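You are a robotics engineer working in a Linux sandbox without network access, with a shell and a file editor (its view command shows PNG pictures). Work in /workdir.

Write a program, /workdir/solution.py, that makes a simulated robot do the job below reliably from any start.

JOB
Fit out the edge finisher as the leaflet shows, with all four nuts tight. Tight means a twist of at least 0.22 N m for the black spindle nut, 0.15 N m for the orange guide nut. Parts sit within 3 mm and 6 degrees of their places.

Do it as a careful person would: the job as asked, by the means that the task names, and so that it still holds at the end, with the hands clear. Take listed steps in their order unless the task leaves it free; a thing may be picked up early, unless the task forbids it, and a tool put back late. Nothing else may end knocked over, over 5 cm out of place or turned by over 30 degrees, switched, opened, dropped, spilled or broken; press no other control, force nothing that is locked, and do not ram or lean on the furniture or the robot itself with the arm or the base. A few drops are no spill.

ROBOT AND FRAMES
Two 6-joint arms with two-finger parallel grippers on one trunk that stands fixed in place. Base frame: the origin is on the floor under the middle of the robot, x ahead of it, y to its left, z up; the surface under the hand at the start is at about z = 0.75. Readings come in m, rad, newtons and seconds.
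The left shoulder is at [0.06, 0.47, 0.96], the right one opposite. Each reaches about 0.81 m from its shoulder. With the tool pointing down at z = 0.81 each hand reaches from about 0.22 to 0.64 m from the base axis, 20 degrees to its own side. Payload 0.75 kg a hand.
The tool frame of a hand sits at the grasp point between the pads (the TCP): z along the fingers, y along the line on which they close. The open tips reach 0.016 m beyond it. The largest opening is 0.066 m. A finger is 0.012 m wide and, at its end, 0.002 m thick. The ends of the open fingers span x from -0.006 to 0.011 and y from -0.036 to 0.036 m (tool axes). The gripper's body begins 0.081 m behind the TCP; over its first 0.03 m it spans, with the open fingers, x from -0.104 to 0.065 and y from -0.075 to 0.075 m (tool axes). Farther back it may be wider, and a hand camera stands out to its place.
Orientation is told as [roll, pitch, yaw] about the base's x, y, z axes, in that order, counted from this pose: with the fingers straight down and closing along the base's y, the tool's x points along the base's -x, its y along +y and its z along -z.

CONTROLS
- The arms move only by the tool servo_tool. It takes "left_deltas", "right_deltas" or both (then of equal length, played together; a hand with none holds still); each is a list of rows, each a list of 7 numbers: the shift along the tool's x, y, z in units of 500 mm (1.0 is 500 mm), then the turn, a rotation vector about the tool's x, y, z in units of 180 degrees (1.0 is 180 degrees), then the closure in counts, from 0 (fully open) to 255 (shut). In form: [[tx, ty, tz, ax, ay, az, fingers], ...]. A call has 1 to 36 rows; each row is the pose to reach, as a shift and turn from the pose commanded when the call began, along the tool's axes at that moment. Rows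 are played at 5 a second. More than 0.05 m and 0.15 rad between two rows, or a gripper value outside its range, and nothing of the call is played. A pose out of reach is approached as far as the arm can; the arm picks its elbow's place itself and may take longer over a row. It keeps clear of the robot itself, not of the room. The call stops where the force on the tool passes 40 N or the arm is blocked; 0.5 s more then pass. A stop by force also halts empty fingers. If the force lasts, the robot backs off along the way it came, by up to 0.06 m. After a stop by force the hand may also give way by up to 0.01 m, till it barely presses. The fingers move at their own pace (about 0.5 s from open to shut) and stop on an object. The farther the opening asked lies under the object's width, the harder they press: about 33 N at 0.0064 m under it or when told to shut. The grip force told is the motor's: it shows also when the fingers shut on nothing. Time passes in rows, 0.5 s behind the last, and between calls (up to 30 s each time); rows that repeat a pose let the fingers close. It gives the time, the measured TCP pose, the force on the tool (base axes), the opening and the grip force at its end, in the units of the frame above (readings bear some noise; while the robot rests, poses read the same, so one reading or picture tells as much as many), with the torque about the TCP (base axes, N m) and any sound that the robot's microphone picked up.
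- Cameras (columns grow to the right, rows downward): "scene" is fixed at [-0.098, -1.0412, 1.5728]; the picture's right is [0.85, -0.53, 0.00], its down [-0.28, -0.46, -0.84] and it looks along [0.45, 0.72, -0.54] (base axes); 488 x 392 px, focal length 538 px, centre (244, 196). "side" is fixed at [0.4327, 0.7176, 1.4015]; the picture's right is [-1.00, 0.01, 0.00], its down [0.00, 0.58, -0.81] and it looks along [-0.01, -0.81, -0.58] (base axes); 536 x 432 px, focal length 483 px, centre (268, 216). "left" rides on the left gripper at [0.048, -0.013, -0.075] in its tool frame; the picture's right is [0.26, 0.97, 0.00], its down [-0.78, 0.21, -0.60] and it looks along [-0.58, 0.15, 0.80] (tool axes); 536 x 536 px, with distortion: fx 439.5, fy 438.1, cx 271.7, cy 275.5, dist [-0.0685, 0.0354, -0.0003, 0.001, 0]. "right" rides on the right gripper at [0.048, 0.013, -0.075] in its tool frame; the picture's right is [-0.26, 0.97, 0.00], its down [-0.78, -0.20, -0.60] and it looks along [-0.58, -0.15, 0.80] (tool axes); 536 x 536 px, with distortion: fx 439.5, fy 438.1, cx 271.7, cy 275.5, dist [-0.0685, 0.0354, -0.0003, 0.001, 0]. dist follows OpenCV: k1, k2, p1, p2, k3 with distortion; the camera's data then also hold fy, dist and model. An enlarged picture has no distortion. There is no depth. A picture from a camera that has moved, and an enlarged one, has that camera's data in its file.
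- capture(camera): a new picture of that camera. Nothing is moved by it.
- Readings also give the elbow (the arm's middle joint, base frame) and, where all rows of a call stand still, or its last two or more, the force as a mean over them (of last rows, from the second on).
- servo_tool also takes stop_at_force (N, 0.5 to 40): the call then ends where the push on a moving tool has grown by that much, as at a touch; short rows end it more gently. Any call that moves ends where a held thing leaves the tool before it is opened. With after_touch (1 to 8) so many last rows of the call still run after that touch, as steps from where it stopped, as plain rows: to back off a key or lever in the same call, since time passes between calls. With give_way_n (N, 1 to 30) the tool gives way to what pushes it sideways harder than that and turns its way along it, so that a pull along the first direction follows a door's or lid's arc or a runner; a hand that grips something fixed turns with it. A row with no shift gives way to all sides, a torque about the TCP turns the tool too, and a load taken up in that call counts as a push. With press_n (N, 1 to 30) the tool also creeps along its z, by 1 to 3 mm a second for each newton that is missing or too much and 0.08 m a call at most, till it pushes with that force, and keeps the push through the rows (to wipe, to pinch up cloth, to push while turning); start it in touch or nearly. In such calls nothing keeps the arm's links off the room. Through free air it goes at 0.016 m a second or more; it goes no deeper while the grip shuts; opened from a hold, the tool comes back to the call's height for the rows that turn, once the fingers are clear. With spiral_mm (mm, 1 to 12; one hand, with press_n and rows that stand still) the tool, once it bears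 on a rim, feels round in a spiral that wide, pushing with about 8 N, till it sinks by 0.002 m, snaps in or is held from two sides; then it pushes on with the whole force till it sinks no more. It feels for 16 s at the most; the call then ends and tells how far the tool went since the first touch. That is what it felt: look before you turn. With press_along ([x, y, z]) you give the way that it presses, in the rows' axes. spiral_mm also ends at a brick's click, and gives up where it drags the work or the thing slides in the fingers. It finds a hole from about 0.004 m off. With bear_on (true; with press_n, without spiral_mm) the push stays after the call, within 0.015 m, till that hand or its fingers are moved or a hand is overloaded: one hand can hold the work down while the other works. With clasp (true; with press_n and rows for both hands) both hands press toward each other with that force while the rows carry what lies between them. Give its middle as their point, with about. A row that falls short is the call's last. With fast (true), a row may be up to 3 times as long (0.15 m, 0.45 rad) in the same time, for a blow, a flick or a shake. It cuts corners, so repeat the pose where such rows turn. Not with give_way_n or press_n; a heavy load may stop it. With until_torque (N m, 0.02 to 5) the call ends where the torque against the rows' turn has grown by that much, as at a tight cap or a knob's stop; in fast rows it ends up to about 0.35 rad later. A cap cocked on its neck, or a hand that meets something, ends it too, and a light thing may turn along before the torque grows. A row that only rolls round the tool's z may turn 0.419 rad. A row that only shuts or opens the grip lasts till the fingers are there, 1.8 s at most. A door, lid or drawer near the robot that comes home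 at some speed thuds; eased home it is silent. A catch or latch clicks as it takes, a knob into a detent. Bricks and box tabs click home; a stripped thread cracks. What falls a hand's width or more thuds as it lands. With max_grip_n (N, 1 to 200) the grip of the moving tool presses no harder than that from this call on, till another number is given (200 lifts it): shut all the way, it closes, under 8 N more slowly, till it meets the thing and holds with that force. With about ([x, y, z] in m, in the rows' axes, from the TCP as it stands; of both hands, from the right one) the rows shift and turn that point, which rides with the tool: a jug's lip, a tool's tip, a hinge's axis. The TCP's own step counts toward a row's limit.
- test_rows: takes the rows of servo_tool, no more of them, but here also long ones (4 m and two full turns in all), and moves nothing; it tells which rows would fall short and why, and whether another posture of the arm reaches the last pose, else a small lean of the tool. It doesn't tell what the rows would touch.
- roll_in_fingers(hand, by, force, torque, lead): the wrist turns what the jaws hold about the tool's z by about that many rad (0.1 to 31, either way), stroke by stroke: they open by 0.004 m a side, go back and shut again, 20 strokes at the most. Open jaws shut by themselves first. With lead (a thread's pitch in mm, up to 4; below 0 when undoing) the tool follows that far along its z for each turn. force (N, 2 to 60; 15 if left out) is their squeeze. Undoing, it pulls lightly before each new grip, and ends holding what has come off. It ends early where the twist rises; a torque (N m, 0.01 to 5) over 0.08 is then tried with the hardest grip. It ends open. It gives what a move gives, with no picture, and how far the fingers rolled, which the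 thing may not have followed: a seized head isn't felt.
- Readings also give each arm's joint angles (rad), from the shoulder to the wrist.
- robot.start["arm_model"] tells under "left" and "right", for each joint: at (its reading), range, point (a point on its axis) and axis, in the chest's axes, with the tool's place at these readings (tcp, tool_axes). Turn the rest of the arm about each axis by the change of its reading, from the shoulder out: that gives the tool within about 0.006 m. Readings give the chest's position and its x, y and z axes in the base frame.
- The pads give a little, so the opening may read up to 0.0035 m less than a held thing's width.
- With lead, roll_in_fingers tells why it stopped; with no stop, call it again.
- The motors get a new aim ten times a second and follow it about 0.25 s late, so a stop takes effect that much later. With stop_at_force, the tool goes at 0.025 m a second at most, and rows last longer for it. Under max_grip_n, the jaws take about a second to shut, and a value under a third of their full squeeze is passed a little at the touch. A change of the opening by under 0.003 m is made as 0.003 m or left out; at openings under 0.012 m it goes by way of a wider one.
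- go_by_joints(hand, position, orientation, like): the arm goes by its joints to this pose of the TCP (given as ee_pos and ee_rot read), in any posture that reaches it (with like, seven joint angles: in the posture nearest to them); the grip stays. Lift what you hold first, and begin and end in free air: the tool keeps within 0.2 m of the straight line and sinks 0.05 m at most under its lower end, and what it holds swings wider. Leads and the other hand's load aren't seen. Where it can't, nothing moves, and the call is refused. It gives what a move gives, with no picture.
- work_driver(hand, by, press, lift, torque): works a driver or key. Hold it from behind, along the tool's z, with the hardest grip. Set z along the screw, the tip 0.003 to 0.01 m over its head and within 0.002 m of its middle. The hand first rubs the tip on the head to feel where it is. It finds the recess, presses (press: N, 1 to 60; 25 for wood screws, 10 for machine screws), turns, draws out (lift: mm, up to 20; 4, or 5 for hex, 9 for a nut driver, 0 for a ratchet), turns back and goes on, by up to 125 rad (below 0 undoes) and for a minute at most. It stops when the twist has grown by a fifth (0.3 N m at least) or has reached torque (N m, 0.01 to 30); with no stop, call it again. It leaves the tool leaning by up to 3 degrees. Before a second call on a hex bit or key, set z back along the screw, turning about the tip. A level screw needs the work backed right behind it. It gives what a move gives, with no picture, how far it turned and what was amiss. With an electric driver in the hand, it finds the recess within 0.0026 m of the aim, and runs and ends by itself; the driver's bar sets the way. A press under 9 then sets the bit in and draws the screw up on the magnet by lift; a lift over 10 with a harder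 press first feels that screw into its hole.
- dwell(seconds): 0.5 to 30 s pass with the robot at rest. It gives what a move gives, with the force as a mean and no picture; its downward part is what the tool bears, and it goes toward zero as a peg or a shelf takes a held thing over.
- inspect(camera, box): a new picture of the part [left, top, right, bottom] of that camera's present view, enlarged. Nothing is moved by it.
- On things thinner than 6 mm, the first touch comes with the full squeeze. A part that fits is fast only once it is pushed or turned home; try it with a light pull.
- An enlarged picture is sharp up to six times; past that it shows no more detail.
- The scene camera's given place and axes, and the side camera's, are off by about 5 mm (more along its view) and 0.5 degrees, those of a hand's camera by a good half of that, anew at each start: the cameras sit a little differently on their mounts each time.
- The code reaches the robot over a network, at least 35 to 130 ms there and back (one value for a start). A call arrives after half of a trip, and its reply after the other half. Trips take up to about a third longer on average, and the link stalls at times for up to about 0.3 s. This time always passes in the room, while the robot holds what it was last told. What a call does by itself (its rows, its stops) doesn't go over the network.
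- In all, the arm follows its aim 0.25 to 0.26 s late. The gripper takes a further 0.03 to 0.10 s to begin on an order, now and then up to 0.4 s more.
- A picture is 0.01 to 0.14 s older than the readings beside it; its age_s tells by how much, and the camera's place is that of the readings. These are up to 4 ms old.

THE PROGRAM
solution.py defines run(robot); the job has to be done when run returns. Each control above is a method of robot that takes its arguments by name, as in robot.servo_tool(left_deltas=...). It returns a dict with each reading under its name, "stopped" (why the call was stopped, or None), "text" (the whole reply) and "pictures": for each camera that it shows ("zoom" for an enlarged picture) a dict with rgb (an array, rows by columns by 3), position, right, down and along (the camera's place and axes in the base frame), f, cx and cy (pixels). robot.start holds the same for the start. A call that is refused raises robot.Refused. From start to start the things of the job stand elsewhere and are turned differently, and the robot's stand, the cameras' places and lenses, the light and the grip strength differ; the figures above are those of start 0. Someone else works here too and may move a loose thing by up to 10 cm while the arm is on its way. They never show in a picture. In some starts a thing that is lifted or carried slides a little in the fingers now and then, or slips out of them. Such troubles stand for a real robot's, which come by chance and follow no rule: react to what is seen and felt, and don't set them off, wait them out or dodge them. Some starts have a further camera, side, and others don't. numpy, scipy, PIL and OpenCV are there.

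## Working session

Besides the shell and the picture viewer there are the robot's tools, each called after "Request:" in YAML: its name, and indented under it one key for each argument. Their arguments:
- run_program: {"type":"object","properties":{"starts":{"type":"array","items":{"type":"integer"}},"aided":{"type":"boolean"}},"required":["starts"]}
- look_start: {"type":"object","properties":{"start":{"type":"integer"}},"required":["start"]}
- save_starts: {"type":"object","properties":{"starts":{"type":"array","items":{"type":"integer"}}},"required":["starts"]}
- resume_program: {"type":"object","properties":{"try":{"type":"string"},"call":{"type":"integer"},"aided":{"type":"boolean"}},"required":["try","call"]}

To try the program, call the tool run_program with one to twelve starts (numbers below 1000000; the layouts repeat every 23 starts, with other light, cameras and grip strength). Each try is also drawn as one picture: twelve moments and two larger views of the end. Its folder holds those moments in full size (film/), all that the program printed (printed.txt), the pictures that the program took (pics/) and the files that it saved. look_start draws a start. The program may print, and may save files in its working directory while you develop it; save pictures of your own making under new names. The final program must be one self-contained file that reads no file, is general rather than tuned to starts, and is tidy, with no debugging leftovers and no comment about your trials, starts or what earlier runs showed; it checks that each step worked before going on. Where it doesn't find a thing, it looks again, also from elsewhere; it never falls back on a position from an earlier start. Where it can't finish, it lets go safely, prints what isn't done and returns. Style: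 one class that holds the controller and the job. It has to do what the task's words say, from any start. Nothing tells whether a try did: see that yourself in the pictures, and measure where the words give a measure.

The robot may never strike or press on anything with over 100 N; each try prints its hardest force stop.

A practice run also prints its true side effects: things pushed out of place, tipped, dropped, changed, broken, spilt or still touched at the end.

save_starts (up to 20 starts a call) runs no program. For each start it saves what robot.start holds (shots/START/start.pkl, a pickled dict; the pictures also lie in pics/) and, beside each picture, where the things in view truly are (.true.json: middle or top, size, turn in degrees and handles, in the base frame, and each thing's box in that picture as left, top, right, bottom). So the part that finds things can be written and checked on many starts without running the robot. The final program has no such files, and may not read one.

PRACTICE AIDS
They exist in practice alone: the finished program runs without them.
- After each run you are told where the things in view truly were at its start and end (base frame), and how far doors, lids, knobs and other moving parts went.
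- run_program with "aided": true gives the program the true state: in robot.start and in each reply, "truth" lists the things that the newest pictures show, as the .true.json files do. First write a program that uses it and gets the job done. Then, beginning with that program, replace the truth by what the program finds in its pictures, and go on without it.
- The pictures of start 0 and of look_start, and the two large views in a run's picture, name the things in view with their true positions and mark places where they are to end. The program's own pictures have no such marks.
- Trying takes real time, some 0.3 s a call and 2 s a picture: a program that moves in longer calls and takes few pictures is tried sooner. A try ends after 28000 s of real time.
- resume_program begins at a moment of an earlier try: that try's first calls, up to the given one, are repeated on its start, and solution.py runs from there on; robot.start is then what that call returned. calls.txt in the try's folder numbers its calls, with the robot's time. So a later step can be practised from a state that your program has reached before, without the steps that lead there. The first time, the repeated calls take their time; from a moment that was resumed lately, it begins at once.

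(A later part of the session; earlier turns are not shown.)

```bash
cd /workdir && cut -c1-170 runs/037_start4/o.txt | head -120; wc -l runs/037_start4/o.txt
```

```text
#468 PLAN felt long spindle right lean 0.50 z 7.6 from [ 253. -219.] yaw 0.35 w 72 c 5.3 to [ 12. -50.  53.] yaw 0.87 c 3.1 
#469    follow off move [1.  0.9 6.2] q2 0.87
#473    locate d [-0.3  0.2 -0.4] [0.  0.1 0. ] share 0.80 at [ 252.2 -219.3  -52.4] tilt [0.1 0. ] w 65.8 ([0.698, -0.209, 0.759], -83.0, 0)
#482    check_hold d [ 4.9 -0.9 -2.7] [ 0.4 -1.5 -0. ] share 0.56 at [ 253.5 -219.4  -32. ] tilt [-1.  -0.8] w 49.7 ([0.695, -0.21, 0.782], -83.0, 0)
#489    check_hold d [ 0.8 -0.1 -0.6] [-0.2 -0.6 -0. ] share 0.58 at [ 12.4 -50.   99.9] tilt [-0.6 -0.7] w 49.7 ([0.453, -0.043, 0.914], -52.0, 1)
#490    sight [0. 0. 0.] [0. 0. 0.]
#503    sink left 0.2 in 8 F [5.0, 8.0, 7.0] [ 11.6 -50.1  87.2]
#504    follow off slide_down [ 2.6  1.4 10.9] q2 1.40
#509    sink left -0.1 in 5 F [-10.0, -10.0, 2.0] [ 13.  -49.5  53.9]
#509    let go at [ 13.  -49.5  53.9] tilt [0.2 0.1] F [-10.0, -10.0, 2.0]
#514    gauge d [-0.   0.5  0.2] [ 0.   0.1 -0. ] share 0.74 at [ 11.8 -49.7  53.2] tilt [0.1 0. ] w 66.0 ([0.457, -0.04, 0.864], -49.0, 0)
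SAVED mid8.pkl at call 514
#514 PLAN collar short spindle left lean 0.00 z 2.5 from [-223.  306.] yaw -0.00 w 49 c 0.2 to [12. 50. 51.] yaw -0.35 c 1.0 
#520    locate d [-0.1 -0.4  0.4] [ 0.1 -0.1 -0. ] share 0.82 at [-222.9  305.7  -51.6] tilt [-0.1 -0.1] w 49.1 ([0.222, 0.315, 0.754], -121.0, 0)
#530    check_hold d [-0.4  0.5  1.2] [0.3 0.5 0.1] share 0.87 at [-224.2  302.4  -24.3] tilt [ 0.5 -0.3] w 30.9 ([0.221, 0.312, 0.781], -121.0, 0)
#535    check_hold d [ 0.6 -0.2  0.1] [ 0.1 -0.6  0.1] share 0.77 at [12.  49.4 82.9] tilt [-0.4 -0.1] w 30.9 ([0.457, 0.06, 0.889], -141.0, 0)
#536    sight [-0.11 -0.13 -0.66] [-0.04 -0.01  0.06]
#551    sink left -0.5 in 6 F [2.0, -3.0, 1.0] [11.4 50.2 65.9]
#562    sink left -1.2 in 10 F [8.0, -8.0, 6.0] [11.2 50.4 50.8]
#562    let go at [11.2 50.4 50.8] tilt [ 0.3 -0.3] F [8.0, -8.0, 6.0]
#567    gauge d [-1.2  0.4  0.1] [-0.   0.1  0.1] share 0.76 at [11.3 50.8 51.1] tilt [ 0.1 -0. ] w 49.9 ([0.456, 0.06, 0.857], -141.0, 0)
SAVED mid9.pkl at call 567
#567 PLAN collar long spindle right lean 0.20 z 3.2 from [  49. -193.] yaw 0.52 w 50 c 0.5 to [ 12. -50.  71.] yaw 0.87 c 0.5 
#573    locate d [-0.3  0.3 -0.1] [-0.   0.  -0.1] share 0.82 at [  48.6 -192.8  -52.1] tilt [0. 0.] w 51.0 ([0.494, -0.183, 0.754], -91.0, 0)
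#581    check_hold d [ 0.2 -1.1 -0.1] [-0.1  0.1 -0. ] share 0.83 at [  49.3 -193.9  -29.9] tilt [0.5 0.4] w 30.9 ([0.495, -0.184, 0.777], -91.0, 0)
#587    check_hold d [0.2 0.  0.1] [-0.2  0.1 -0. ] share 0.85 at [ 11.6 -50.2 101.9] tilt [-0.1 -0.1] w 30.9 ([0.456, -0.04, 0.908], -71.0, 0)
#588    sight [0. 0. 0.] [0. 0. 0.]
#598    sink left -0.3 in 5 F [6.0, 7.0, 1.0] [ 12.1 -50.1  86.7]
#603    sink left 0.7 in 4 F [-1.0, 1.0, 2.0] [ 11.7 -50.4  72.7]
#603    let go at [ 11.7 -50.4  72.7] tilt [-1.  -1.1] F [-1.0, 1.0, 2.0]
#608    gauge d [-0.4  0.2  0.2] [ 0. -0.  0.] share 0.75 at [ 11.7 -50.2  71.2] tilt [ 0. -0.] w 49.9 ([0.457, -0.04, 0.877], -71.0, 0)
SAVED mid10.pkl at call 608
#608 PLAN black nut short spindle left lean 0.10 z 5.3 from [-119.  349.] yaw -0.70 w 49 c 0.2 to [12. 50. 70.] yaw -0.87 c 0.1 
#609    follow off move [1.1 1.1 6.2] q2 0.87
#614    locate d [ 0.4 -0.   0.4] [0.1 0.  0. ] share 0.83 at [-118.7  348.6  -51.6] tilt [-0.  -0.1] w 49.9 ([0.327, 0.358, 0.758], 0.0, 0)
#622    check_hold d [-0.7 -0.4  0.4] [-0.1  0.4  0. ] share 0.80 at [-119.2  348.2  -27. ] tilt [ 0.5 -0.1] w 32.2 ([0.326, 0.358, 0.783], 1.0, 0)
#627    check_hold d [0.1 0.  0.5] [-0.1  0.1 -0. ] share 0.75 at [12.2 49.2 84.5] tilt [0.2 0. ] w 32.2 ([0.457, 0.059, 0.894], -9.0, 0)
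#628    sight [-0.41  0.17  0.35] [ 0.   -0.01  0.01]
#662    sink left 1.5 in 30 F [10.0, -4.0, 15.0] [12.6 50.1 68.9]
#663       start_thread Tz -0.07 T [-0.08, -0.05, 0.08] F [-7.0, 9.0, -0.0] yaw 3.13 w 32.0
#663    let go at [13.8 51.2 68.7] tilt [-0.2 -0. ] F [-7.0, 9.0, -0.0]
#665 STROKES left lean 0.0 [ 1.59 -3.21]
#688    gauge d [ 0.  -0.4 -1.6] [-0.1 -0.1  0. ] share 0.78 at [11.9 49.7 68.4] tilt [0.  0.1] w 46.0 ([0.457, 0.06, 0.878], -137.0, 0)
#691       tighten Tz -0.07 T [0.28, 0.14, 0.08] F [10.0, -10.0, 1.0] yaw 3.08 w 32.4
#696    gauge d [ 0.  -0.4 -0.7] [-0.1 -0.  -0. ] share 0.81 at [11.9 49.7 67.2] tilt [0.  0.1] w 46.4 ([0.457, 0.06, 0.877], -49.0, 0)
#699       tighten Tz 0.02 T [0.29, 0.12, -0.01] F [10.0, -11.0, -0.0] yaw 3.09 w 32.4
#704    gauge d [-0.2 -0.3 -0.2] [-0.1 -0.   0. ] share 0.79 at [11.8 49.9 66.1] tilt [0.1 0.1] w 46.4 ([0.457, 0.06, 0.876], 41.0, 0)
#707       tighten Tz -0.06 T [-0.01, 0.04, 0.06] F [6.0, -8.0, -0.0] yaw 3.09 w 32.4
#712    gauge d [-0.1 -0.5  0.1] [-0.2  0.   0. ] share 0.81 at [11.8 49.8 65.2] tilt [0.1 0.1] w 46.4 ([0.457, 0.06, 0.875], 132.0, 0)
#715       tighten Tz -0.07 T [0.05, 0.01, 0.07] F [8.0, -7.0, -0.0] yaw 3.09 w 32.4
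#720    gauge d [-0.1 -0.3 -0.1] [-0.1  0.   0.1] share 0.83 at [11.9 49.8 63.9] tilt [0.1 0. ] w 46.4 ([0.457, 0.06, 0.874], -139.0, 0)
#723       tighten Tz -0.06 T [0.18, 0.21, 0.06] F [10.0, -9.0, 1.0] yaw 3.09 w 32.4
#730    gauge d [-0.1 -0.5 -0.2] [-0.2 -0.1 -0. ] share 0.80 at [11.8 49.8 62.6] tilt [0.1 0.1] w 46.4 ([0.457, 0.06, 0.873], -48.0, 0)
#733       tighten Tz -0.05 T [0.25, 0.18, 0.06] F [9.0, -9.0, 1.0] yaw 3.09 w 32.4
#739    gauge d [ 0.  -0.4  0.3] [-0.2 -0.   0.1] share 0.79 at [11.9 49.7 61.8] tilt [0.1 0.1] w 46.4 ([0.457, 0.06, 0.872], 42.0, 0)
#741    !! stopped in row 10 (left hand): the torque grew by the amount asked; the commanded pose is now the measured one None
#741       tighten Tz -0.00 T [-0.13, -0.18, 0.0] F [-1.0, 2.0, 1.0] yaw 0.88 w 32.4
#747    gauge d [ 0.  -0.5 -0.1] [-0.3 -0.  -0. ] share 0.80 at [11.8 49.6 61.4] tilt [0.2 0.2] w 46.4 ([0.457, 0.06, 0.871], 5.0, 0)
#749       pull_tight Tz -0.05 T [-0.11, -0.22, 0.05] F [-1.0, 4.0, -7.0] yaw 1.60 w 32.8
#750       pull_tight Tz -0.05 T [-0.11, -0.11, 0.05] F [-3.0, 5.0, -2.0] yaw 1.57 w 32.5
#751       pull_tight Tz -0.06 T [0.03, 0.35, 0.06] F [-2.0, 4.0, 1.0] yaw 1.55 w 32.2
#752       pull_tight Tz -0.07 T [0.06, -0.07, 0.07] F [1.0, 3.0, -10.0] yaw 1.52 w 32.2
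#753       pull_tight Tz -0.08 T [0.15, 0.09, 0.08] F [7.0, -6.0, -9.0] yaw 1.49 w 32.2
#754       pull_tight Tz -0.08 T [0.17, 0.14, 0.08] F [8.0, -7.0, -9.0] yaw 1.46 w 32.2
#755       pull_tight Tz -0.08 T [0.21, 0.28, 0.08] F [13.0, -12.0, -1.0] yaw 1.43 w 32.2
#756       pull_tight Tz -0.08 T [0.18, 0.18, 0.08] F [14.0, -12.0, -5.0] yaw 1.40 w 32.2
#757       pull_tight Tz -0.12 T [-0.05, 0.09, 0.12] F [4.0, -2.0, -13.0] yaw 1.37 w 32.2
#758       pull_tight Tz -0.10 T [-0.05, -0.14, 0.1] F [-2.0, 4.0, -3.0] yaw 1.34 w 32.2
#759       pull_tight Tz -0.10 T [-0.02, 0.13, 0.1] F [-4.0, 6.0, -0.0] yaw 1.31 w 32.2
#760       pull_tight Tz -0.09 T [-0.17, 0.08, 0.08] F [-6.0, 9.0, -0.0] yaw 1.28 w 32.2
#761       pull_tight Tz -0.07 T [0.24, 0.13, 0.08] F [9.0, -7.0, 10.0] yaw 1.24 w 32.2
#762       pull_tight Tz -0.08 T [0.16, -0.01, 0.09] F [8.0, -6.0, -0.0] yaw 1.22 w 32.2
#763       pull_tight Tz -0.09 T [-0.16, -0.18, 0.09] F [-5.0, 8.0, -16.0] yaw 1.19 w 32.2
#764       pull_tight Tz -0.09 T [-0.07, -0.3, 0.09] F [-6.0, 8.0, -9.0] yaw 1.16 w 32.2
#765       pull_tight Tz -0.12 T [-0.11, -0.3, 0.12] F [-6.0, 9.0, -7.0] yaw 1.13 w 32.2
#769    gauge d [ 0.1 -0.2  0.2] [-0.1 -0.1 -0. ] share 0.81 at [12.1 49.9 61.6] tilt [0.1 0.1] w 46.1 ([0.457, 0.06, 0.871], -12.0, 0)
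#772       tighten Tz -0.02 T [-0.12, -0.18, 0.02] F [3.0, -4.0, -0.0] yaw 3.09 w 32.4
#777    gauge d [ 0.2 -0.5 -0.1] [-0.1  0.   0. ] share 0.82 at [11.9 49.5 60.2] tilt [0.1 0. ] w 46.4 ([0.457, 0.06, 0.87], 72.0, 0)
#780    !! stopped in row 3 (left hand): the torque grew by the amount asked; the commanded pose is now the measured one None
#780       tighten Tz 0.14 T [0.04, 0.05, -0.14] F [-2.0, 2.0, 0.0] yaw -2.01 w 32.5
#788    gauge d [ 0.  -0.3 -0.1] [-0.2 -0.2  0. ] share 0.77 at [12.  49.8 59.9] tilt [0.  0.2] w 46.5 ([0.457, 0.06, 0.87], -67.0, 0)
#790       pull_tight Tz -0.24 T [0.06, 0.0, 0.24] F [11.0, -12.0, -0.0] yaw 1.61 w 32.8
#791       pull_tight Tz -0.10 T [0.06, 0.25, 0.1] F [11.0, -10.0, 6.0] yaw 1.58 w 32.8
#792       pull_tight Tz -0.17 T [-0.3, -0.08, 0.16] F [4.0, -2.0, 0.0] yaw 1.55 w 32.8
#793       pull_tight Tz -0.02 T [0.07, 0.27, 0.02] F [6.0, -6.0, 7.0] yaw 1.51 w 32.8
#794       pull_tight Tz -0.29 T [-0.12, -0.28, 0.29] F [-8.0, 9.0, 1.0] yaw 1.49 w 32.9
#795       pull_tight Tz -0.08 T [-0.22, -0.1, 0.07] F [-1.0, 2.0, 5.0] yaw 1.45 w 32.9
#796       pull_tight Tz -0.06 T [0.15, 0.27, 0.06] F [10.0, -8.0, 8.0] yaw 1.43 w 32.9
#797       pull_tight Tz -0.30 T [-0.12, -0.11, 0.3] F [-6.0, 8.0, 0.0] yaw 1.41 w 32.9
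#798       pull_tight Tz -0.29 T [-0.03, 0.03, 0.29] F [0.0, 1.0, 0.0] yaw 1.38 w 33.0
#799       pull_tight Tz -0.10 T [0.16, 0.2, 0.1] F [3.0, -1.0, 4.0] yaw 1.33 w 33.0
#800       pull_tight Tz -0.27 T [-0.09, -0.18, 0.27] F [-9.0, 11.0, 0.0] yaw 1.31 w 33.0
#801       pull_tight Tz -0.26 T [0.09, 0.07, 0.26] F [12.0, -11.0, -2.0] yaw 1.29 w 33.0
#802       pull_tight Tz -0.29 T [0.18, 0.11, 0.29] F [13.0, -12.0, 0.0] yaw 1.25 w 33.0
#803       pull_tight Tz -0.22 T [-0.18, -0.22, 0.22] F [-8.0, 9.0, 0.0] yaw 1.23 w 33.0
#804       pull_tight Tz -0.07 T [0.14, 0.18, 0.07] F [5.0, -3.0, 6.0] yaw 1.18 w 33.0
#805       pull_tight Tz -0.06 T [0.05, 0.16, 0.06] F [10.0, -8.0, 12.0] yaw 1.16 w 33.0
#806       pull_tight Tz -0.18 T [-0.21, -0.2, 0.18] F [-5.0, 10.0, -0.0] yaw 1.13 w 32.9
#807       pull_tight Tz -0.21 T [0.0, 0.02, 0.21] F [-2.0, 3.0, 0.0] yaw 1.10 w 32.9
#808       pull_tight Tz -0.09 T [0.11, 0.17, 0.09] F [8.0, -5.0, 11.0] yaw 1.07 w 32.8
#809       pull_tight Tz -0.20 T [-0.22, -0.16, 0.2] F [-5.0, 8.0, 1.0] yaw 1.04 w 32.8
#810       pull_tight Tz -0.08 T [0.02, 0.12, 0.08] F [4.0, -1.0, 6.0] yaw 1.01 w 32.5
#811       pull_tight Tz -0.16 T [0.03, -0.02, 0.16] F [-0.0, 4.0, 2.0] yaw 0.98 w 32.2
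#812       pull_tight Tz -0.22 T [-0.14, -0.2, 0.22] F [-7.0, 12.0, -0.0] yaw 0.96 w 32.2
#813       pull_tight Tz -0.12 T [0.31, 0.19, 0.13] F [12.0, -10.0, 1.0] yaw 0.92 w 32.2
#814       pull_tight Tz -0.15 T [-0.24, -0.3, 0.15] F [-10.0, 13.0, -0.0] yaw 0.89 w 32.2
#815       pull_tight Tz -0.22 T [0.06, -0.17, 0.22] F [5.0, -5.0, -3.0] yaw 0.86 w 32.1
#816       pull_tight Tz -0.34 T [0.2, 0.03, 0.35] F [10.0, -8.0, -1.0] yaw 0.84 w 32.2
#817       pull_tight Tz -0.35 T [0.22, 0.03, 0.36] F [7.0, -7.0, -6.0] yaw 0.82 w 32.2
#818       pull_tight Tz -0.40 T [0.28, 0.11, 0.41] F [10.0, -8.0, -2.0] yaw 0.78 w 32.2
#819       pull_tight Tz -0.36 T [0.24, 0.13, 0.37] F [11.0, -9.0, -2.0] yaw 0.75 w 32.5
#820       pull_tight Tz -0.32 T [-0.04, -0.13, 0.32] F [0.0, 3.0, -13.0] yaw 0.72 w 32.8
#821       pull_tight Tz -0.37 T [0.17, 0.15, 0.37] F [12.0, -10.0, -5.0] yaw 0.69 w 32.8
#822       pull_tight Tz -0.40 T [0.14, 0.13, 0.4] F [16.0, -14.0, -2.0] yaw 0.67 w 32.8
#823       pull_tight Tz -0.28 T [-0.16, -0.11, 0.28] F [-6.0, 11.0, 0.0] yaw 0.63 w 32.9
#824       pull_tight Tz -0.20 T [0.08, 0.17, 0.2] F [12.0, -10.0, 5.0] yaw 0.60 w 32.9
#825       pull_tight Tz -0.25 T [0.02, 0.1, 0.25] F [14.0, -9.0, 0.0] yaw 0.57 w 32.8
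#826       pull_tight Tz -0.36 T [0.26, 0.05, 0.37] F [7.0, -2.0, -3.0] yaw 0.55 w 32.6
#827    follow off pull_tight [6.  2.2 1.2] q2 0.78
#827       pull_tight Tz -0.30 T [0.05, -0.1, 0.3] F [-1.0, 4.0, -4.0] yaw 0.51 w 32.4
3648 runs/037_start4/o.txt
```

```bash
cd /workdir && wc -l src/*.py && cat src/00_head.py
```

```text
  275 src/00_head.py
  229 src/10_arm.py
  347 src/20_fit.py
   46 src/30_parts.py
  154 src/35_survey.py
  123 src/40_room.py
   88 src/45_plan.py
  228 src/50_hands.py
   76 src/60_job.py
 1566 total
"""Fit out the edge finisher as its leaflet shows.

Lengths are in mm, angles in rad. Poses are 4 x 4 matrices. "World" is the robot's base frame as the
hand cameras see it. A hand's pose is that of its tip frame: the tool's axes, midway between the
ends of the fingers.
"""
from collections import namedtuple
from types import SimpleNamespace

import cv2
import numpy as np
from scipy.spatial.transform import Rotation

HANDS = ("left", "right")
JOINTS = [0, 1, 3, 4, 5, 6]            # the entries of a joint reading that move
UP = np.array([0.0, 0.0, 1.0])
TOOL_DOWN = np.diag([-1.0, 1.0, -1.0])
TABLE = 750.0
WRIST = 200.0                          # from the wrist's centre to the tool's grasp point
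REACH = 600.0                          # farthest the wrist's centre is sent from the shoulder
TRUNK = 143.0                          # a hand stays ahead of this x
LOOKOUT_HEIGHT = 1035.0
OPEN = 66.0
TIP = np.array([3.5, 0.0, 16.0])       # the ends of the fingers in the tool frame

# The machine's frame: in the middle of its top plate, x toward its back, y to the left.
PLATE_HEIGHT = 52.0
PLATE = (81.4, 126.6)
BODY = (85.0, 130.0)
POSTS = {                              # x, y, radius, height
    "short spindle": (12.2, 50.0, 5.0, 74.0),
    "long spindle": (12.2, -50.0, 5.0, 94.0),
    "left stud": (-59.8, 95.0, 3.0, 25.6),
    "right stud": (-59.8, -95.0, 3.0, 25.6),
}
ROUND_SOCKET = (58.2, 103.0, 21.7, 13.5)
SQUARE_SOCKET = (60.1, -106.0, 14.7, 16.0)
SITES = {**POSTS, "round socket": ROUND_SOCKET, "square socket": SQUARE_SOCKET, "studs": (-59.8, 0.0, 3.0, 25.6)}
SWITCH = (-89.0, -98.0, 7.0, 17.0, -12.0)      # x, y, half sizes and top of the room that the fingers leave it
PITCH = {"black nut": 1.5, "orange nut": 1.0}
TIGHTENING_GRIP = 24.0                 # N; the fingers slip before a thread can strip
TWIST = {"black nut": 0.46, "orange nut": 0.32}    # about twice what counts as tight, in N m

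# A part's frame lies in the middle of its underside. Its radius is half its width if it is not round.
# The face of its top ends in a bevel that drops to the rim; the mouth is the radius of its hole at the top.
Shape = namedtuple("Shape", "radius height face rim drop mouth")
PARTS = {
    "collar": Shape(16.0, 9.0, 15.2, 16.0, 0.85, 6.25),
    "drum": Shape(21.4, 42.0, 20.45, 21.38, 1.05, 6.25),
    "burnisher": Shape(23.8, 32.0, 23.0, 24.0, 1.2, 6.25),
    "spacer": Shape(11.0, 12.0, 10.2, 11.0, 0.85, 6.25),
    "felt": Shape(27.0, 18.0, 25.0, 27.0, 2.0, 6.25),
    "black nut": Shape(17.0, 16.0, 16.05, 0.0, 0.0, 5.95),
    "orange nut": Shape(12.5, 16.0, 11.5, 0.0, 0.0, 3.95),
    "jar": Shape(16.5, 40.0, 16.0, 17.0, 1.15, 0.0),
    "wax": Shape(10.0, 55.0, 9.65, 0.0, 0.5, 0.0),
    "guide": Shape(12.0, 12.0, 12.0, 0.0, 0.1, 4.0),
}
GUIDE_HALF_LENGTH = 110.0
GUIDE_HOLE = 95.0
GRIPS = {                              # how far above a part's underside the fingers may end, the best first
    "collar": (2.5,), "drum": (17.0, 26.0, 34.0), "burnisher": (13.0, 24.0), "spacer": (3.5,), "felt": (6.0, 10.0),
    "black nut": (5.0, 9.0), "orange nut": (5.0, 9.0), "jar": (21.0, 32.0), "wax": (29.0, 43.0), "guide": (3.5,),
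}
SQUEEZE = {"felt": 7.0}                # N; hard parts take the full grip
LEANS = (0.0, 0.1, 0.2, 0.3, 0.4, 0.5, 0.6, -0.15, -0.3)
SLACK = 4.0                            # the least gap between an open finger and a part
RELAY_COST = 5.0                       # of setting a part down on the way, beside the costs of the grasps

# Colours, counted from that of the table's wood: ranges of log brightness, log red / green, log green / blue.
WOOD = ((-0.9, 0.35), (-0.05, 0.05), (-0.09, 0.09))
BENCH = ((-0.5, 0.15), (-0.24, -0.19), (-0.36, -0.3))
DARK = ((-1.3, -0.4), (-0.22, -0.13), (-0.35, -0.24))
CREAM = ((0.15, 0.7), (-0.2, -0.11), (-0.28, -0.17))
YELLOW = ((-0.7, 0.6), (-0.1, 0.1), (0.2, 0.6))
TINTS = {
    "collar": ((-0.3, 1.0), (-0.24, -0.13), (-0.37, -0.24)),
    "drum": DARK,
    "burnisher": ((-1.1, -0.1), (-0.08, 0.35), (-0.3, -0.09)),
    "spacer": YELLOW,
    "felt": CREAM,
    "black nut": DARK,
    "orange nut": ((-0.6, 0.2), (0.2, 0.5), (0.1, 0.9)),
    "jar": ((-0.7, 0.2), (-0.8, -0.33), (-1.0, -0.52)),
    "wax": YELLOW,
    "guide": CREAM,
}

# The job: each part with its place in the machine's frame, in the leaflet's order.
Step = namedtuple("Step", "kind site seat")
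STEPS = [
    Step("jar", "round socket", 0.0), Step("wax", "square socket", 0.0),
    Step("collar", "short spindle", 0.0), Step("collar", "long spindle", 0.0),
    Step("drum", "short spindle", 9.0), Step("burnisher", "long spindle", 9.0),
    Step("spacer", "long spindle", 41.0),
    Step("felt", "long spindle", 53.0),
    Step("collar", "short spindle", 51.0), Step("collar", "long spindle", 71.0),
    Step("black nut", "short spindle", 60.0), Step("black nut", "long spindle", 80.0),
    Step("guide", "studs", 0.0),
    Step("orange nut", "left stud", 12.0), Step("orange nut", "right stud", 12.0),
]

ATTEMPTS = 2                           # at each step
MAP = (380, 480)                       # half the size of the maps of the table, which lie in the machine's frame


class Setback(Exception):
    """A step did not work out."""


# ---------------------------------------------------------------------------------------- geometry

def turn(vector):
    return cv2.Rodrigues(np.asarray(vector, float).reshape(3))[0]


def turn_vector(rotation):
    return Rotation.from_matrix(rotation).as_rotvec()


def pose(rotation=None, position=(0, 0, 0)):
    result = np.eye(4)
    result[:3, 3] = position
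    if rotation is not None:
        result[:3, :3] = rotation
    return result


def inverse(p):
    return pose(p[:3, :3].T, -p[:3, :3].T @ p[:3, 3])


def apply(p, points):
    return np.asarray(points, float) @ p[:3, :3].T + p[:3, 3]


def shifted(p, shift):
    return pose(p[:3, :3], p[:3, 3] + shift)


def nudge(step):
    """The pose of a small shift and turn, given as six numbers."""
    return pose(turn(step[3:]), step[:3])


def difference(a, b):
    """The shift and turn from a to b, in a's axes."""
    relative = inverse(a) @ b
    return np.r_[relative[:3, 3], turn_vector(relative[:3, :3])]


def between(a, b, share):
    return a @ nudge(difference(a, b) * share)


def steps_between(a, b, shift, angle):
    """How many steps of this size at most lead from one pose to another."""
    step = difference(a, b)
    return int(max(np.linalg.norm(step[:3]) / shift, np.linalg.norm(step[3:]) / angle)) + 1


def attitude(yaw, lean):
    """Fingers closing level, leaning from straight down toward the direction yaw."""
    return turn(UP * yaw) @ turn([0, -lean, 0]) @ TOOL_DOWN


def wrap(angle, period=2 * np.pi):
    return (angle + period / 2) % period - period / 2


def levelled(p, z):
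    """The same place and heading, upright and at this height."""
    return pose(turn(UP * heading(p[:, 0])), (p[0, 3], p[1, 3], z))


def heading(vector):
    return float(np.arctan2(vector[1], vector[0]))


def along(angle):
    return np.array([np.cos(angle), np.sin(angle), 0.0])


def lattice(extent, step):
    """Points that fill a box of these half sizes round the origin."""
    axes = [np.arange(-round(half / step), round(half / step) + 1) * step for half in extent]
    return np.stack(np.meshgrid(*axes, indexing="ij"), -1).reshape(-1, len(axes))


def segment(a, b, count):
    """Points on a straight edge, with its direction."""
    a, b = np.asarray(a, float), np.asarray(b, float)
    share = (np.arange(count) + 0.5) / count
    return a + share[:, None] * (b - a), np.tile((b - a) / np.linalg.norm(b - a), (count, 1))


def arc(centre, radius, z, start, end, count):
    """Points on a level arc, with its direction."""
    angle = start + (np.arange(count) + 0.5) / count * (end - start)
    cos, sin = np.cos(angle), np.sin(angle)
    points = np.stack([centre[0] + radius * cos, centre[1] + radius * sin, np.full(count, z)], 1)
    return points, np.stack([-sin, cos, np.zeros(count)], 1)


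def cylinder_outline(eye, centre, radius, low, high, count):
    """The near foot, a side, the far rim and the other side of an upright cylinder."""
    offset = eye[:2] - centre[:2]
    middle = heading(offset)
    half = np.arccos(min(radius / max(np.linalg.norm(offset), 1e-6), 0.999))
    first, second = (np.asarray(centre[:2]) + radius * along(middle + s * half)[:2] for s in (1, -1))
    side = max(2, int((high - low) / 4))
    return [arc(centre, radius, low, middle - half, middle + half, count),
            segment([*first, low], [*first, high], side),
            arc(centre, radius, high, middle + half, middle - half + 2 * np.pi, count),
            segment([*second, high], [*second, low], side)]


def box_outline(eye, centre, half, low, high, spacing):
    """The outline of an upright box, and the near edges of its top."""
    corners = [np.asarray(centre[:2]) + np.multiply(half, s) for s in ((1, -1), (1, 1), (-1, 1), (-1, -1))]
    facing = [(eye[:2] - c) @ along(i * np.pi / 2)[:2] > 0 for i, c in enumerate(corners)]
    outline, creases = [], []
    for i, a in enumerate(corners):
        b = corners[(i + 1) % 4]
        count = max(2, int(np.linalg.norm(b - a) / spacing))
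        z, following = (low if facing[k % 4] else high for k in (i, i + 1))
        outline.append(segment([*a, z], [*b, z], count))
        if facing[i]:
            creases.append(segment([*a, high], [*b, high], count))
        if following != z:
            outline.append(segment([*b, z], [*b, following], max(2, int((high - low) / spacing))))
    return outline, creases


def gather(edges):
    """Join (edge, polarity) pairs. Polarity: 1 lighter inside, -1 darker inside, 0 any contrast."""
    return (np.vstack([e[0] for e, _ in edges]), np.vstack([e[1] for e, _ in edges]),
            np.concatenate([np.full(len(e[0]), p) for e, p in edges]))


def hidden(points, eye, centre, radius, low, high):
    """Which points an upright cylinder hides from the eye."""
    rays = eye - points
    rise = np.where(np.abs(rays[:, 2]) < 1e-6, 1e-6, rays[:, 2])
    first, last = (np.clip((z - points[:, 2]) / rise, 0, 1) for z in (low, high))
    nearest = ((np.asarray(centre[:2]) - points[:, :2]) * rays[:, :2]).sum(1) / ((rays[:, :2] ** 2).sum(1) + 1e-9)
    nearest = np.clip(nearest, first, last)
    gap = np.linalg.norm(points[:, :2] + nearest[:, None] * rays[:, :2] - centre[:2], axis=1)
    return (gap < radius) & (last > first)


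def behind_machine(points, eye):
    """Which points the machine's body hides from the eye."""
    rays = eye - points
    rays[np.abs(rays) < 1e-6] = 1e-6
    low, high = ((corner - points) / rays for corner in ((-BODY[0], -BODY[1], -PLATE_HEIGHT), (*BODY, 0)))
    return np.maximum(np.minimum(low, high).max(-1), 0) < np.maximum(low, high).min(-1)


def disc(radius):
    return cv2.getStructuringElement(cv2.MORPH_ELLIPSE, (2 * radius + 1, 2 * radius + 1))


def agreement(tints, ranges):
    """How well colours lie within these ranges, from 0 to 1."""
    low, high = np.transpose(ranges).astype("f4")
    excess = np.maximum(low - tints, tints - high) / np.float32([0.15, 0.04, 0.05])
    return np.clip(1 - excess.max(-1), 0, 1)


def sample(image, pixels):
    return cv2.remap(image, pixels[..., 0].astype("f4"), pixels[..., 1].astype("f4"), cv2.INTER_LINEAR,
                     borderMode=cv2.BORDER_REPLICATE)
```

```bash
cd /workdir && cat src/10_arm.py
```

```text
class EdgeFinisherJob:
    """The controller of both arms and the job that they do."""

    def __init__(self, robot):
        self.robot = robot
        self.reading = robot.start
        self.arm = {hand: self.describe_arm(hand) for hand in HANDS}
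        self.machine = None
        self.sightings = []            # pictures of the machine, for the calibration
        self.fitted = []               # the parts that are on the machine
        self.loose = []                # the parts that lie about
        self.clutter = np.full(np.multiply(MAP, 2) + 1, -PLATE_HEIGHT, "f4")     # the height of other things

    # ------------------------------------------------------------------------------------ kinematics

    def describe_arm(self, hand):
        model = self.robot.start["arm_model"][hand]
        chest = 1000 * np.array(self.robot.start["chest position"])
        axes = np.array(model["axis"])[JOINTS]
        points = 1000 * np.array(model["point"])[JOINTS] + chest
        tool = pose(Rotation.from_matrix(np.array(model["tool_axes"]).T).as_matrix(),
                    1000 * np.array(model["tcp"]) + chest)
        mount = inverse(tool) @ self.given_pose(self.robot.start["pictures"][hand])
        arm = SimpleNamespace(
            axes=axes / np.linalg.norm(axes, axis=1)[:, None], points=points, tool=tool,
            at=np.array(model["at"])[JOINTS], limits=np.array(model["range"])[JOINTS], shoulder=points[1],
            side=1 if hand == "left" else -1, mount=mount, tip=inverse(mount) @ pose(None, TIP),
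            errors=np.zeros(17), lead=np.zeros(6), reviews=0, closure=0, held=None, parked=False)
        arm.aim = self.aim_for(arm, arm.at, arm.lead)
        return arm

    @staticmethod
    def forward(arm, angles):
        """The tool's pose as the motors tell it, and the joints' axes and points on them."""
        moved, axes, points = np.eye(4), np.empty((6, 3)), np.empty((6, 3))
        for i in range(6):
            axes[i], points[i] = moved[:3, :3] @ arm.axes[i], apply(moved, arm.points[i])
            rotation = turn(arm.axes[i] * (angles[i] - arm.at[i]))
            moved = moved @ pose(rotation, arm.points[i] - rotation @ arm.points[i])
        return moved @ arm.tool, axes, points

    def jacobian(self, arm, angles):
        tool, axes, points = self.forward(arm, angles)
        return tool, np.vstack([np.cross(axes, tool[:3, 3] - points).T, axes.T])

    def solve(self, arm, target, angles):
        """The joint angles for a tool pose, nearest to the given ones."""
        scale = np.array([1, 1, 1, WRIST, WRIST, WRIST])
        for _ in range(40):
            tool, jacobian = self.jacobian(arm, angles)
            error = scale * np.r_[target[:3, 3] - tool[:3, 3], turn_vector(target[:3, :3] @ tool[:3, :3].T)]
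            if np.abs(error).max() < 0.01:
                break
            jacobian = jacobian * scale[:, None]
            step = np.linalg.solve(jacobian.T @ jacobian + np.eye(6), jacobian.T @ error)
            angles = angles + step * min(1.0, 0.3 / np.abs(step).max())
            angles[2] = max(angles[2], 0.25)
        return angles

    def read_tool(self, hand):
        rotation = Rotation.from_euler("xyz", self.reading[hand + "_ee_rot"]).as_matrix() @ TOOL_DOWN
        return pose(rotation, 1000 * np.array(self.reading[hand + "_ee_pos"]))

    def read_angles(self, hand):
        return self.solve(self.arm[hand], self.read_tool(hand), np.array(self.reading[hand + "_joint angles"])[JOINTS])

    def opening(self, hand):
        return 1000 * self.reading[hand + "_grip_width"]

    def deviation(self, arm, angles):
        """What turns a pose told by the motors into the true one: the base's shift and tilt, the joints' offsets."""
        _, axes, points = self.forward(arm, angles)
        result = pose(None, arm.errors[:3])
        for axis, point, error in zip([(1, 0, 0), (0, 1, 0), *axes], [points[0], points[0], *points], arm.errors[3:11]):
            rotation = turn(np.multiply(axis, error))
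            result = result @ pose(rotation, point - rotation @ point)
        return result

    def camera_pose(self, arm, tool, angles):
        return self.deviation(arm, angles) @ tool @ arm.mount @ nudge(arm.errors[11:])

    def tip_pose(self, hand):
        arm = self.arm[hand]
        return self.camera_pose(arm, self.read_tool(hand), self.read_angles(hand)) @ arm.tip

    def angles_for(self, arm, tip, angles):
        """The joint readings at which the fingers truly have this pose, or the nearest within reach."""
        tool = self.within_reach(arm, tip) @ self.tool_in_tip(arm)
        for _ in range(2):
            angles = self.solve(arm, inverse(self.deviation(arm, angles)) @ tool, angles)
        return angles

    @staticmethod
    def tool_in_tip(arm):
        return inverse(arm.mount @ nudge(arm.errors[11:]) @ arm.tip)

    def stretch(self, arm, tips):
        """From the shoulder to the wrist's centre, for one or many poses of the fingers."""
        wrist = self.tool_in_tip(arm) @ (0, 0, -WRIST, 1)
        return (tips @ wrist)[..., :3] - arm.shoulder - arm.errors[:3]

    @staticmethod
    def room_to_trunk(tips):
        hull = np.array([(x, y, z, 1) for x in (-108, 62) for y in (-75, 75) for z in (-97, -235)])
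        return (tips[..., 0, :] @ hull.T).min(-1) - TRUNK

    def within_reach(self, arm, tip):
        """The nearest pose of the fingers at this height that the arm can take."""
        wrist = self.stretch(arm, tip)
        room = np.sqrt(max(REACH ** 2 - wrist[2] ** 2, 1.0)) / np.linalg.norm(wrist[:2])
        tip = shifted(tip, np.r_[wrist[:2] * min(room - 1, 0), 0])
        return shifted(tip, (max(-self.room_to_trunk(tip), 0), 0, 0))

    # ---------------------------------------------------------------------------------------- motion

    def friction(self, arm, angles):
        """How far each joint's aim lies from it at rest, and the half width of its dead band."""
        stretch = np.linalg.norm((self.forward(arm, angles)[2][4] - arm.shoulder)[:2]) / 1000
        return (np.array([0, -0.058 * stretch, -0.006, 0, 0, 0]),
                np.array([0.0026, 0.006 + 0.029 * stretch, 0.0075, 0.002, 0.004, 0.003]))

    def aim_for(self, arm, angles, lead):
        """The aim at which the joints rest at these angles; lead tells where each is in its dead band, from -1 to 1."""
        sag, band = self.friction(arm, angles)
        return self.forward(arm, np.clip(angles + sag + band * lead, arm.limits[:, 0] + 0.05, arm.limits[:, 1] - 0.05))[0]

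    def call(self, name, **arguments):
        reply = getattr(self.robot, name)(**arguments)
        if "left_ee_pos" in reply:
            self.reading = reply
        return reply

    def play(self, hand, aims, **options):
        """Send a hand's aim through these poses and keep track of it. Tells why it was stopped, if it was."""
        arm = self.arm[hand]
        for first in range(0, len(aims), 36):
            steps = [difference(arm.aim, aim) for aim in aims[first:first + 36]]
            rows = [[*(step[:3] / 500).tolist(), *(step[3:] / np.pi).tolist(), arm.closure] for step in steps]
            stopped = self.call("servo_tool", **{hand + "_deltas": rows}, **options)["stopped"]
            if stopped:
                arm.lead, arm.reviews = np.zeros(6), 0
                arm.aim = self.aim_for(arm, self.read_angles(hand), arm.lead)
                return stopped
            arm.aim = arm.aim @ nudge(steps[-1])
        return None

    def follow(self, hand, tips, pace=40.0, free=True, **options):
        """Move the fingers through these poses, by pace per row, with the joints' friction allowed for."""
        arm = self.arm[hand]
        arm.parked = False
        angles, last, aims = self.read_angles(hand), self.tip_pose(hand), [arm.aim]
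        for tip in tips:
            count = steps_between(last, tip, pace, pace / 330)
            for k in range(count):
                following = self.angles_for(arm, between(last, tip, (k + 1) / count), angles)
                arm.lead, angles = np.clip(arm.lead + (following - angles) / 0.0015, -1, 1), following
                start, end = aims[-1], self.aim_for(arm, angles, arm.lead)
                rows = steps_between(start, end, 45, 0.135)
                aims += [between(start, end, (row + 1) / rows) for row in range(rows)]
            last = tip
        stopped = self.play(hand, aims[1:] + aims[-1:], **options)
        if free and not stopped:
            arm.reviews = min(arm.reviews + 1, 7)
            arm.aim = between(arm.aim, self.aim_for(arm, self.read_angles(hand), arm.lead), 1 / arm.reviews)
        return stopped

    def trim(self, hand, shift):
        """A small shift of the fingers, by the shift of the aim that comes nearest to it through the dead bands."""
        arm = self.arm[hand]
        angles = self.read_angles(hand)
        sag, band = self.friction(arm, angles)
        tool, jacobian = self.jacobian(arm, angles)
        motion = jacobian[:3] + np.cross(jacobian[3:].T, tool[:3, :3] @ TIP).T
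        response = np.linalg.inv(self.jacobian(arm, angles + sag + band * arm.lead)[1])[:, :3]
        best = np.asarray(shift, float)
        for size in ((6, 6, 14), (1.5, 1.5, 4), (0.3, 0.3, 1)):
            tries = best + lattice((1, 1, 1), 1 / 6) * size
            lead = band * arm.lead + tries @ response.T
            moved = (lead - np.clip(lead, -band, band)) @ motion.T
            best = tries[((((moved - shift) * (1, 1, 0.4)) ** 2).sum(1) + 0.002 * (tries ** 2).sum(1)).argmin()]
        if not self.play(hand, [shifted(arm.aim, best)] * 2):
            moved = (self.read_angles(hand) - angles) / band
            arm.lead = np.clip(arm.lead + response @ best / band - moved, -1, 1)
            arm.lead += (np.sign(moved) - arm.lead) * np.minimum(np.abs(moved), 1)

    def overtravel(self, hand):
        """How far the aim lies below the fingers beyond what sag and friction account for."""
        arm = self.arm[hand]
        angles = self.read_angles(hand)
        sag, band = self.friction(arm, angles)
        lag = self.solve(arm, arm.aim, angles) - angles - sag
        return -self.jacobian(arm, angles)[1][2] @ (lag - np.clip(lag, -band, band))

    def settle(self, hand, tip, point=(0, 0, 0), level=0.5, height=1.5, angle=0.02):
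        """Bring a point that rides with the fingers to where it is in the pose tip. Tells what is missing.

        Each move scatters by about a millimetre, so the limits widen as the attempts go on.
        """
        for attempt in range(24):
            now = self.tip_pose(hand)
            error, slack = apply(tip, point) - apply(now, point), 1 + (attempt / 9) ** 2
            askew = np.linalg.norm(difference(now, tip)[3:])
            if attempt < 3 and (askew > angle or np.linalg.norm(error[:2]) > 4 or abs(error[2]) > 5 + height):
                self.follow(hand, [tip], pace=10)
            elif np.linalg.norm(error[:2]) > level * slack or abs(error[2]) > height * slack ** 0.5:
                self.trim(hand, np.clip(0.85 * error, -4, 4))
            else:
                break
        return apply(tip, point) - apply(self.tip_pose(hand), point)

    def sink(self, hand, goal, point, push=10.0):
        """Lower a point that rides with the fingers straight down to the goal. Tells how far above it stays."""
        limit, sidesteps = max(self.overtravel(hand), 0) + push, 0
        for _ in range(40):
            error = goal - apply(self.tip_pose(hand), point)
            if error[2] > -0.8 or self.overtravel(hand) > limit:
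                break
            sidesteps = sidesteps + 1 if np.linalg.norm(error[:2]) > 0.9 + 0.3 * sidesteps and sidesteps < 3 else 0
            self.trim(hand, np.r_[np.clip(0.85 * error[:2], -2, 2), 0 if sidesteps else max(error[2], -2.5)])
        return apply(self.tip_pose(hand), point)[2] - goal[2]

    def ask_opening(self, hand, width):
        """The fingers go to this opening during the next move."""
        self.arm[hand].closure = int(np.clip(round(255 * (1 - width / OPEN)), 0, 255))

    def set_opening(self, hand, width, **options):
        self.ask_opening(hand, width)
        self.play(hand, [self.arm[hand].aim] * 2, **options)
```

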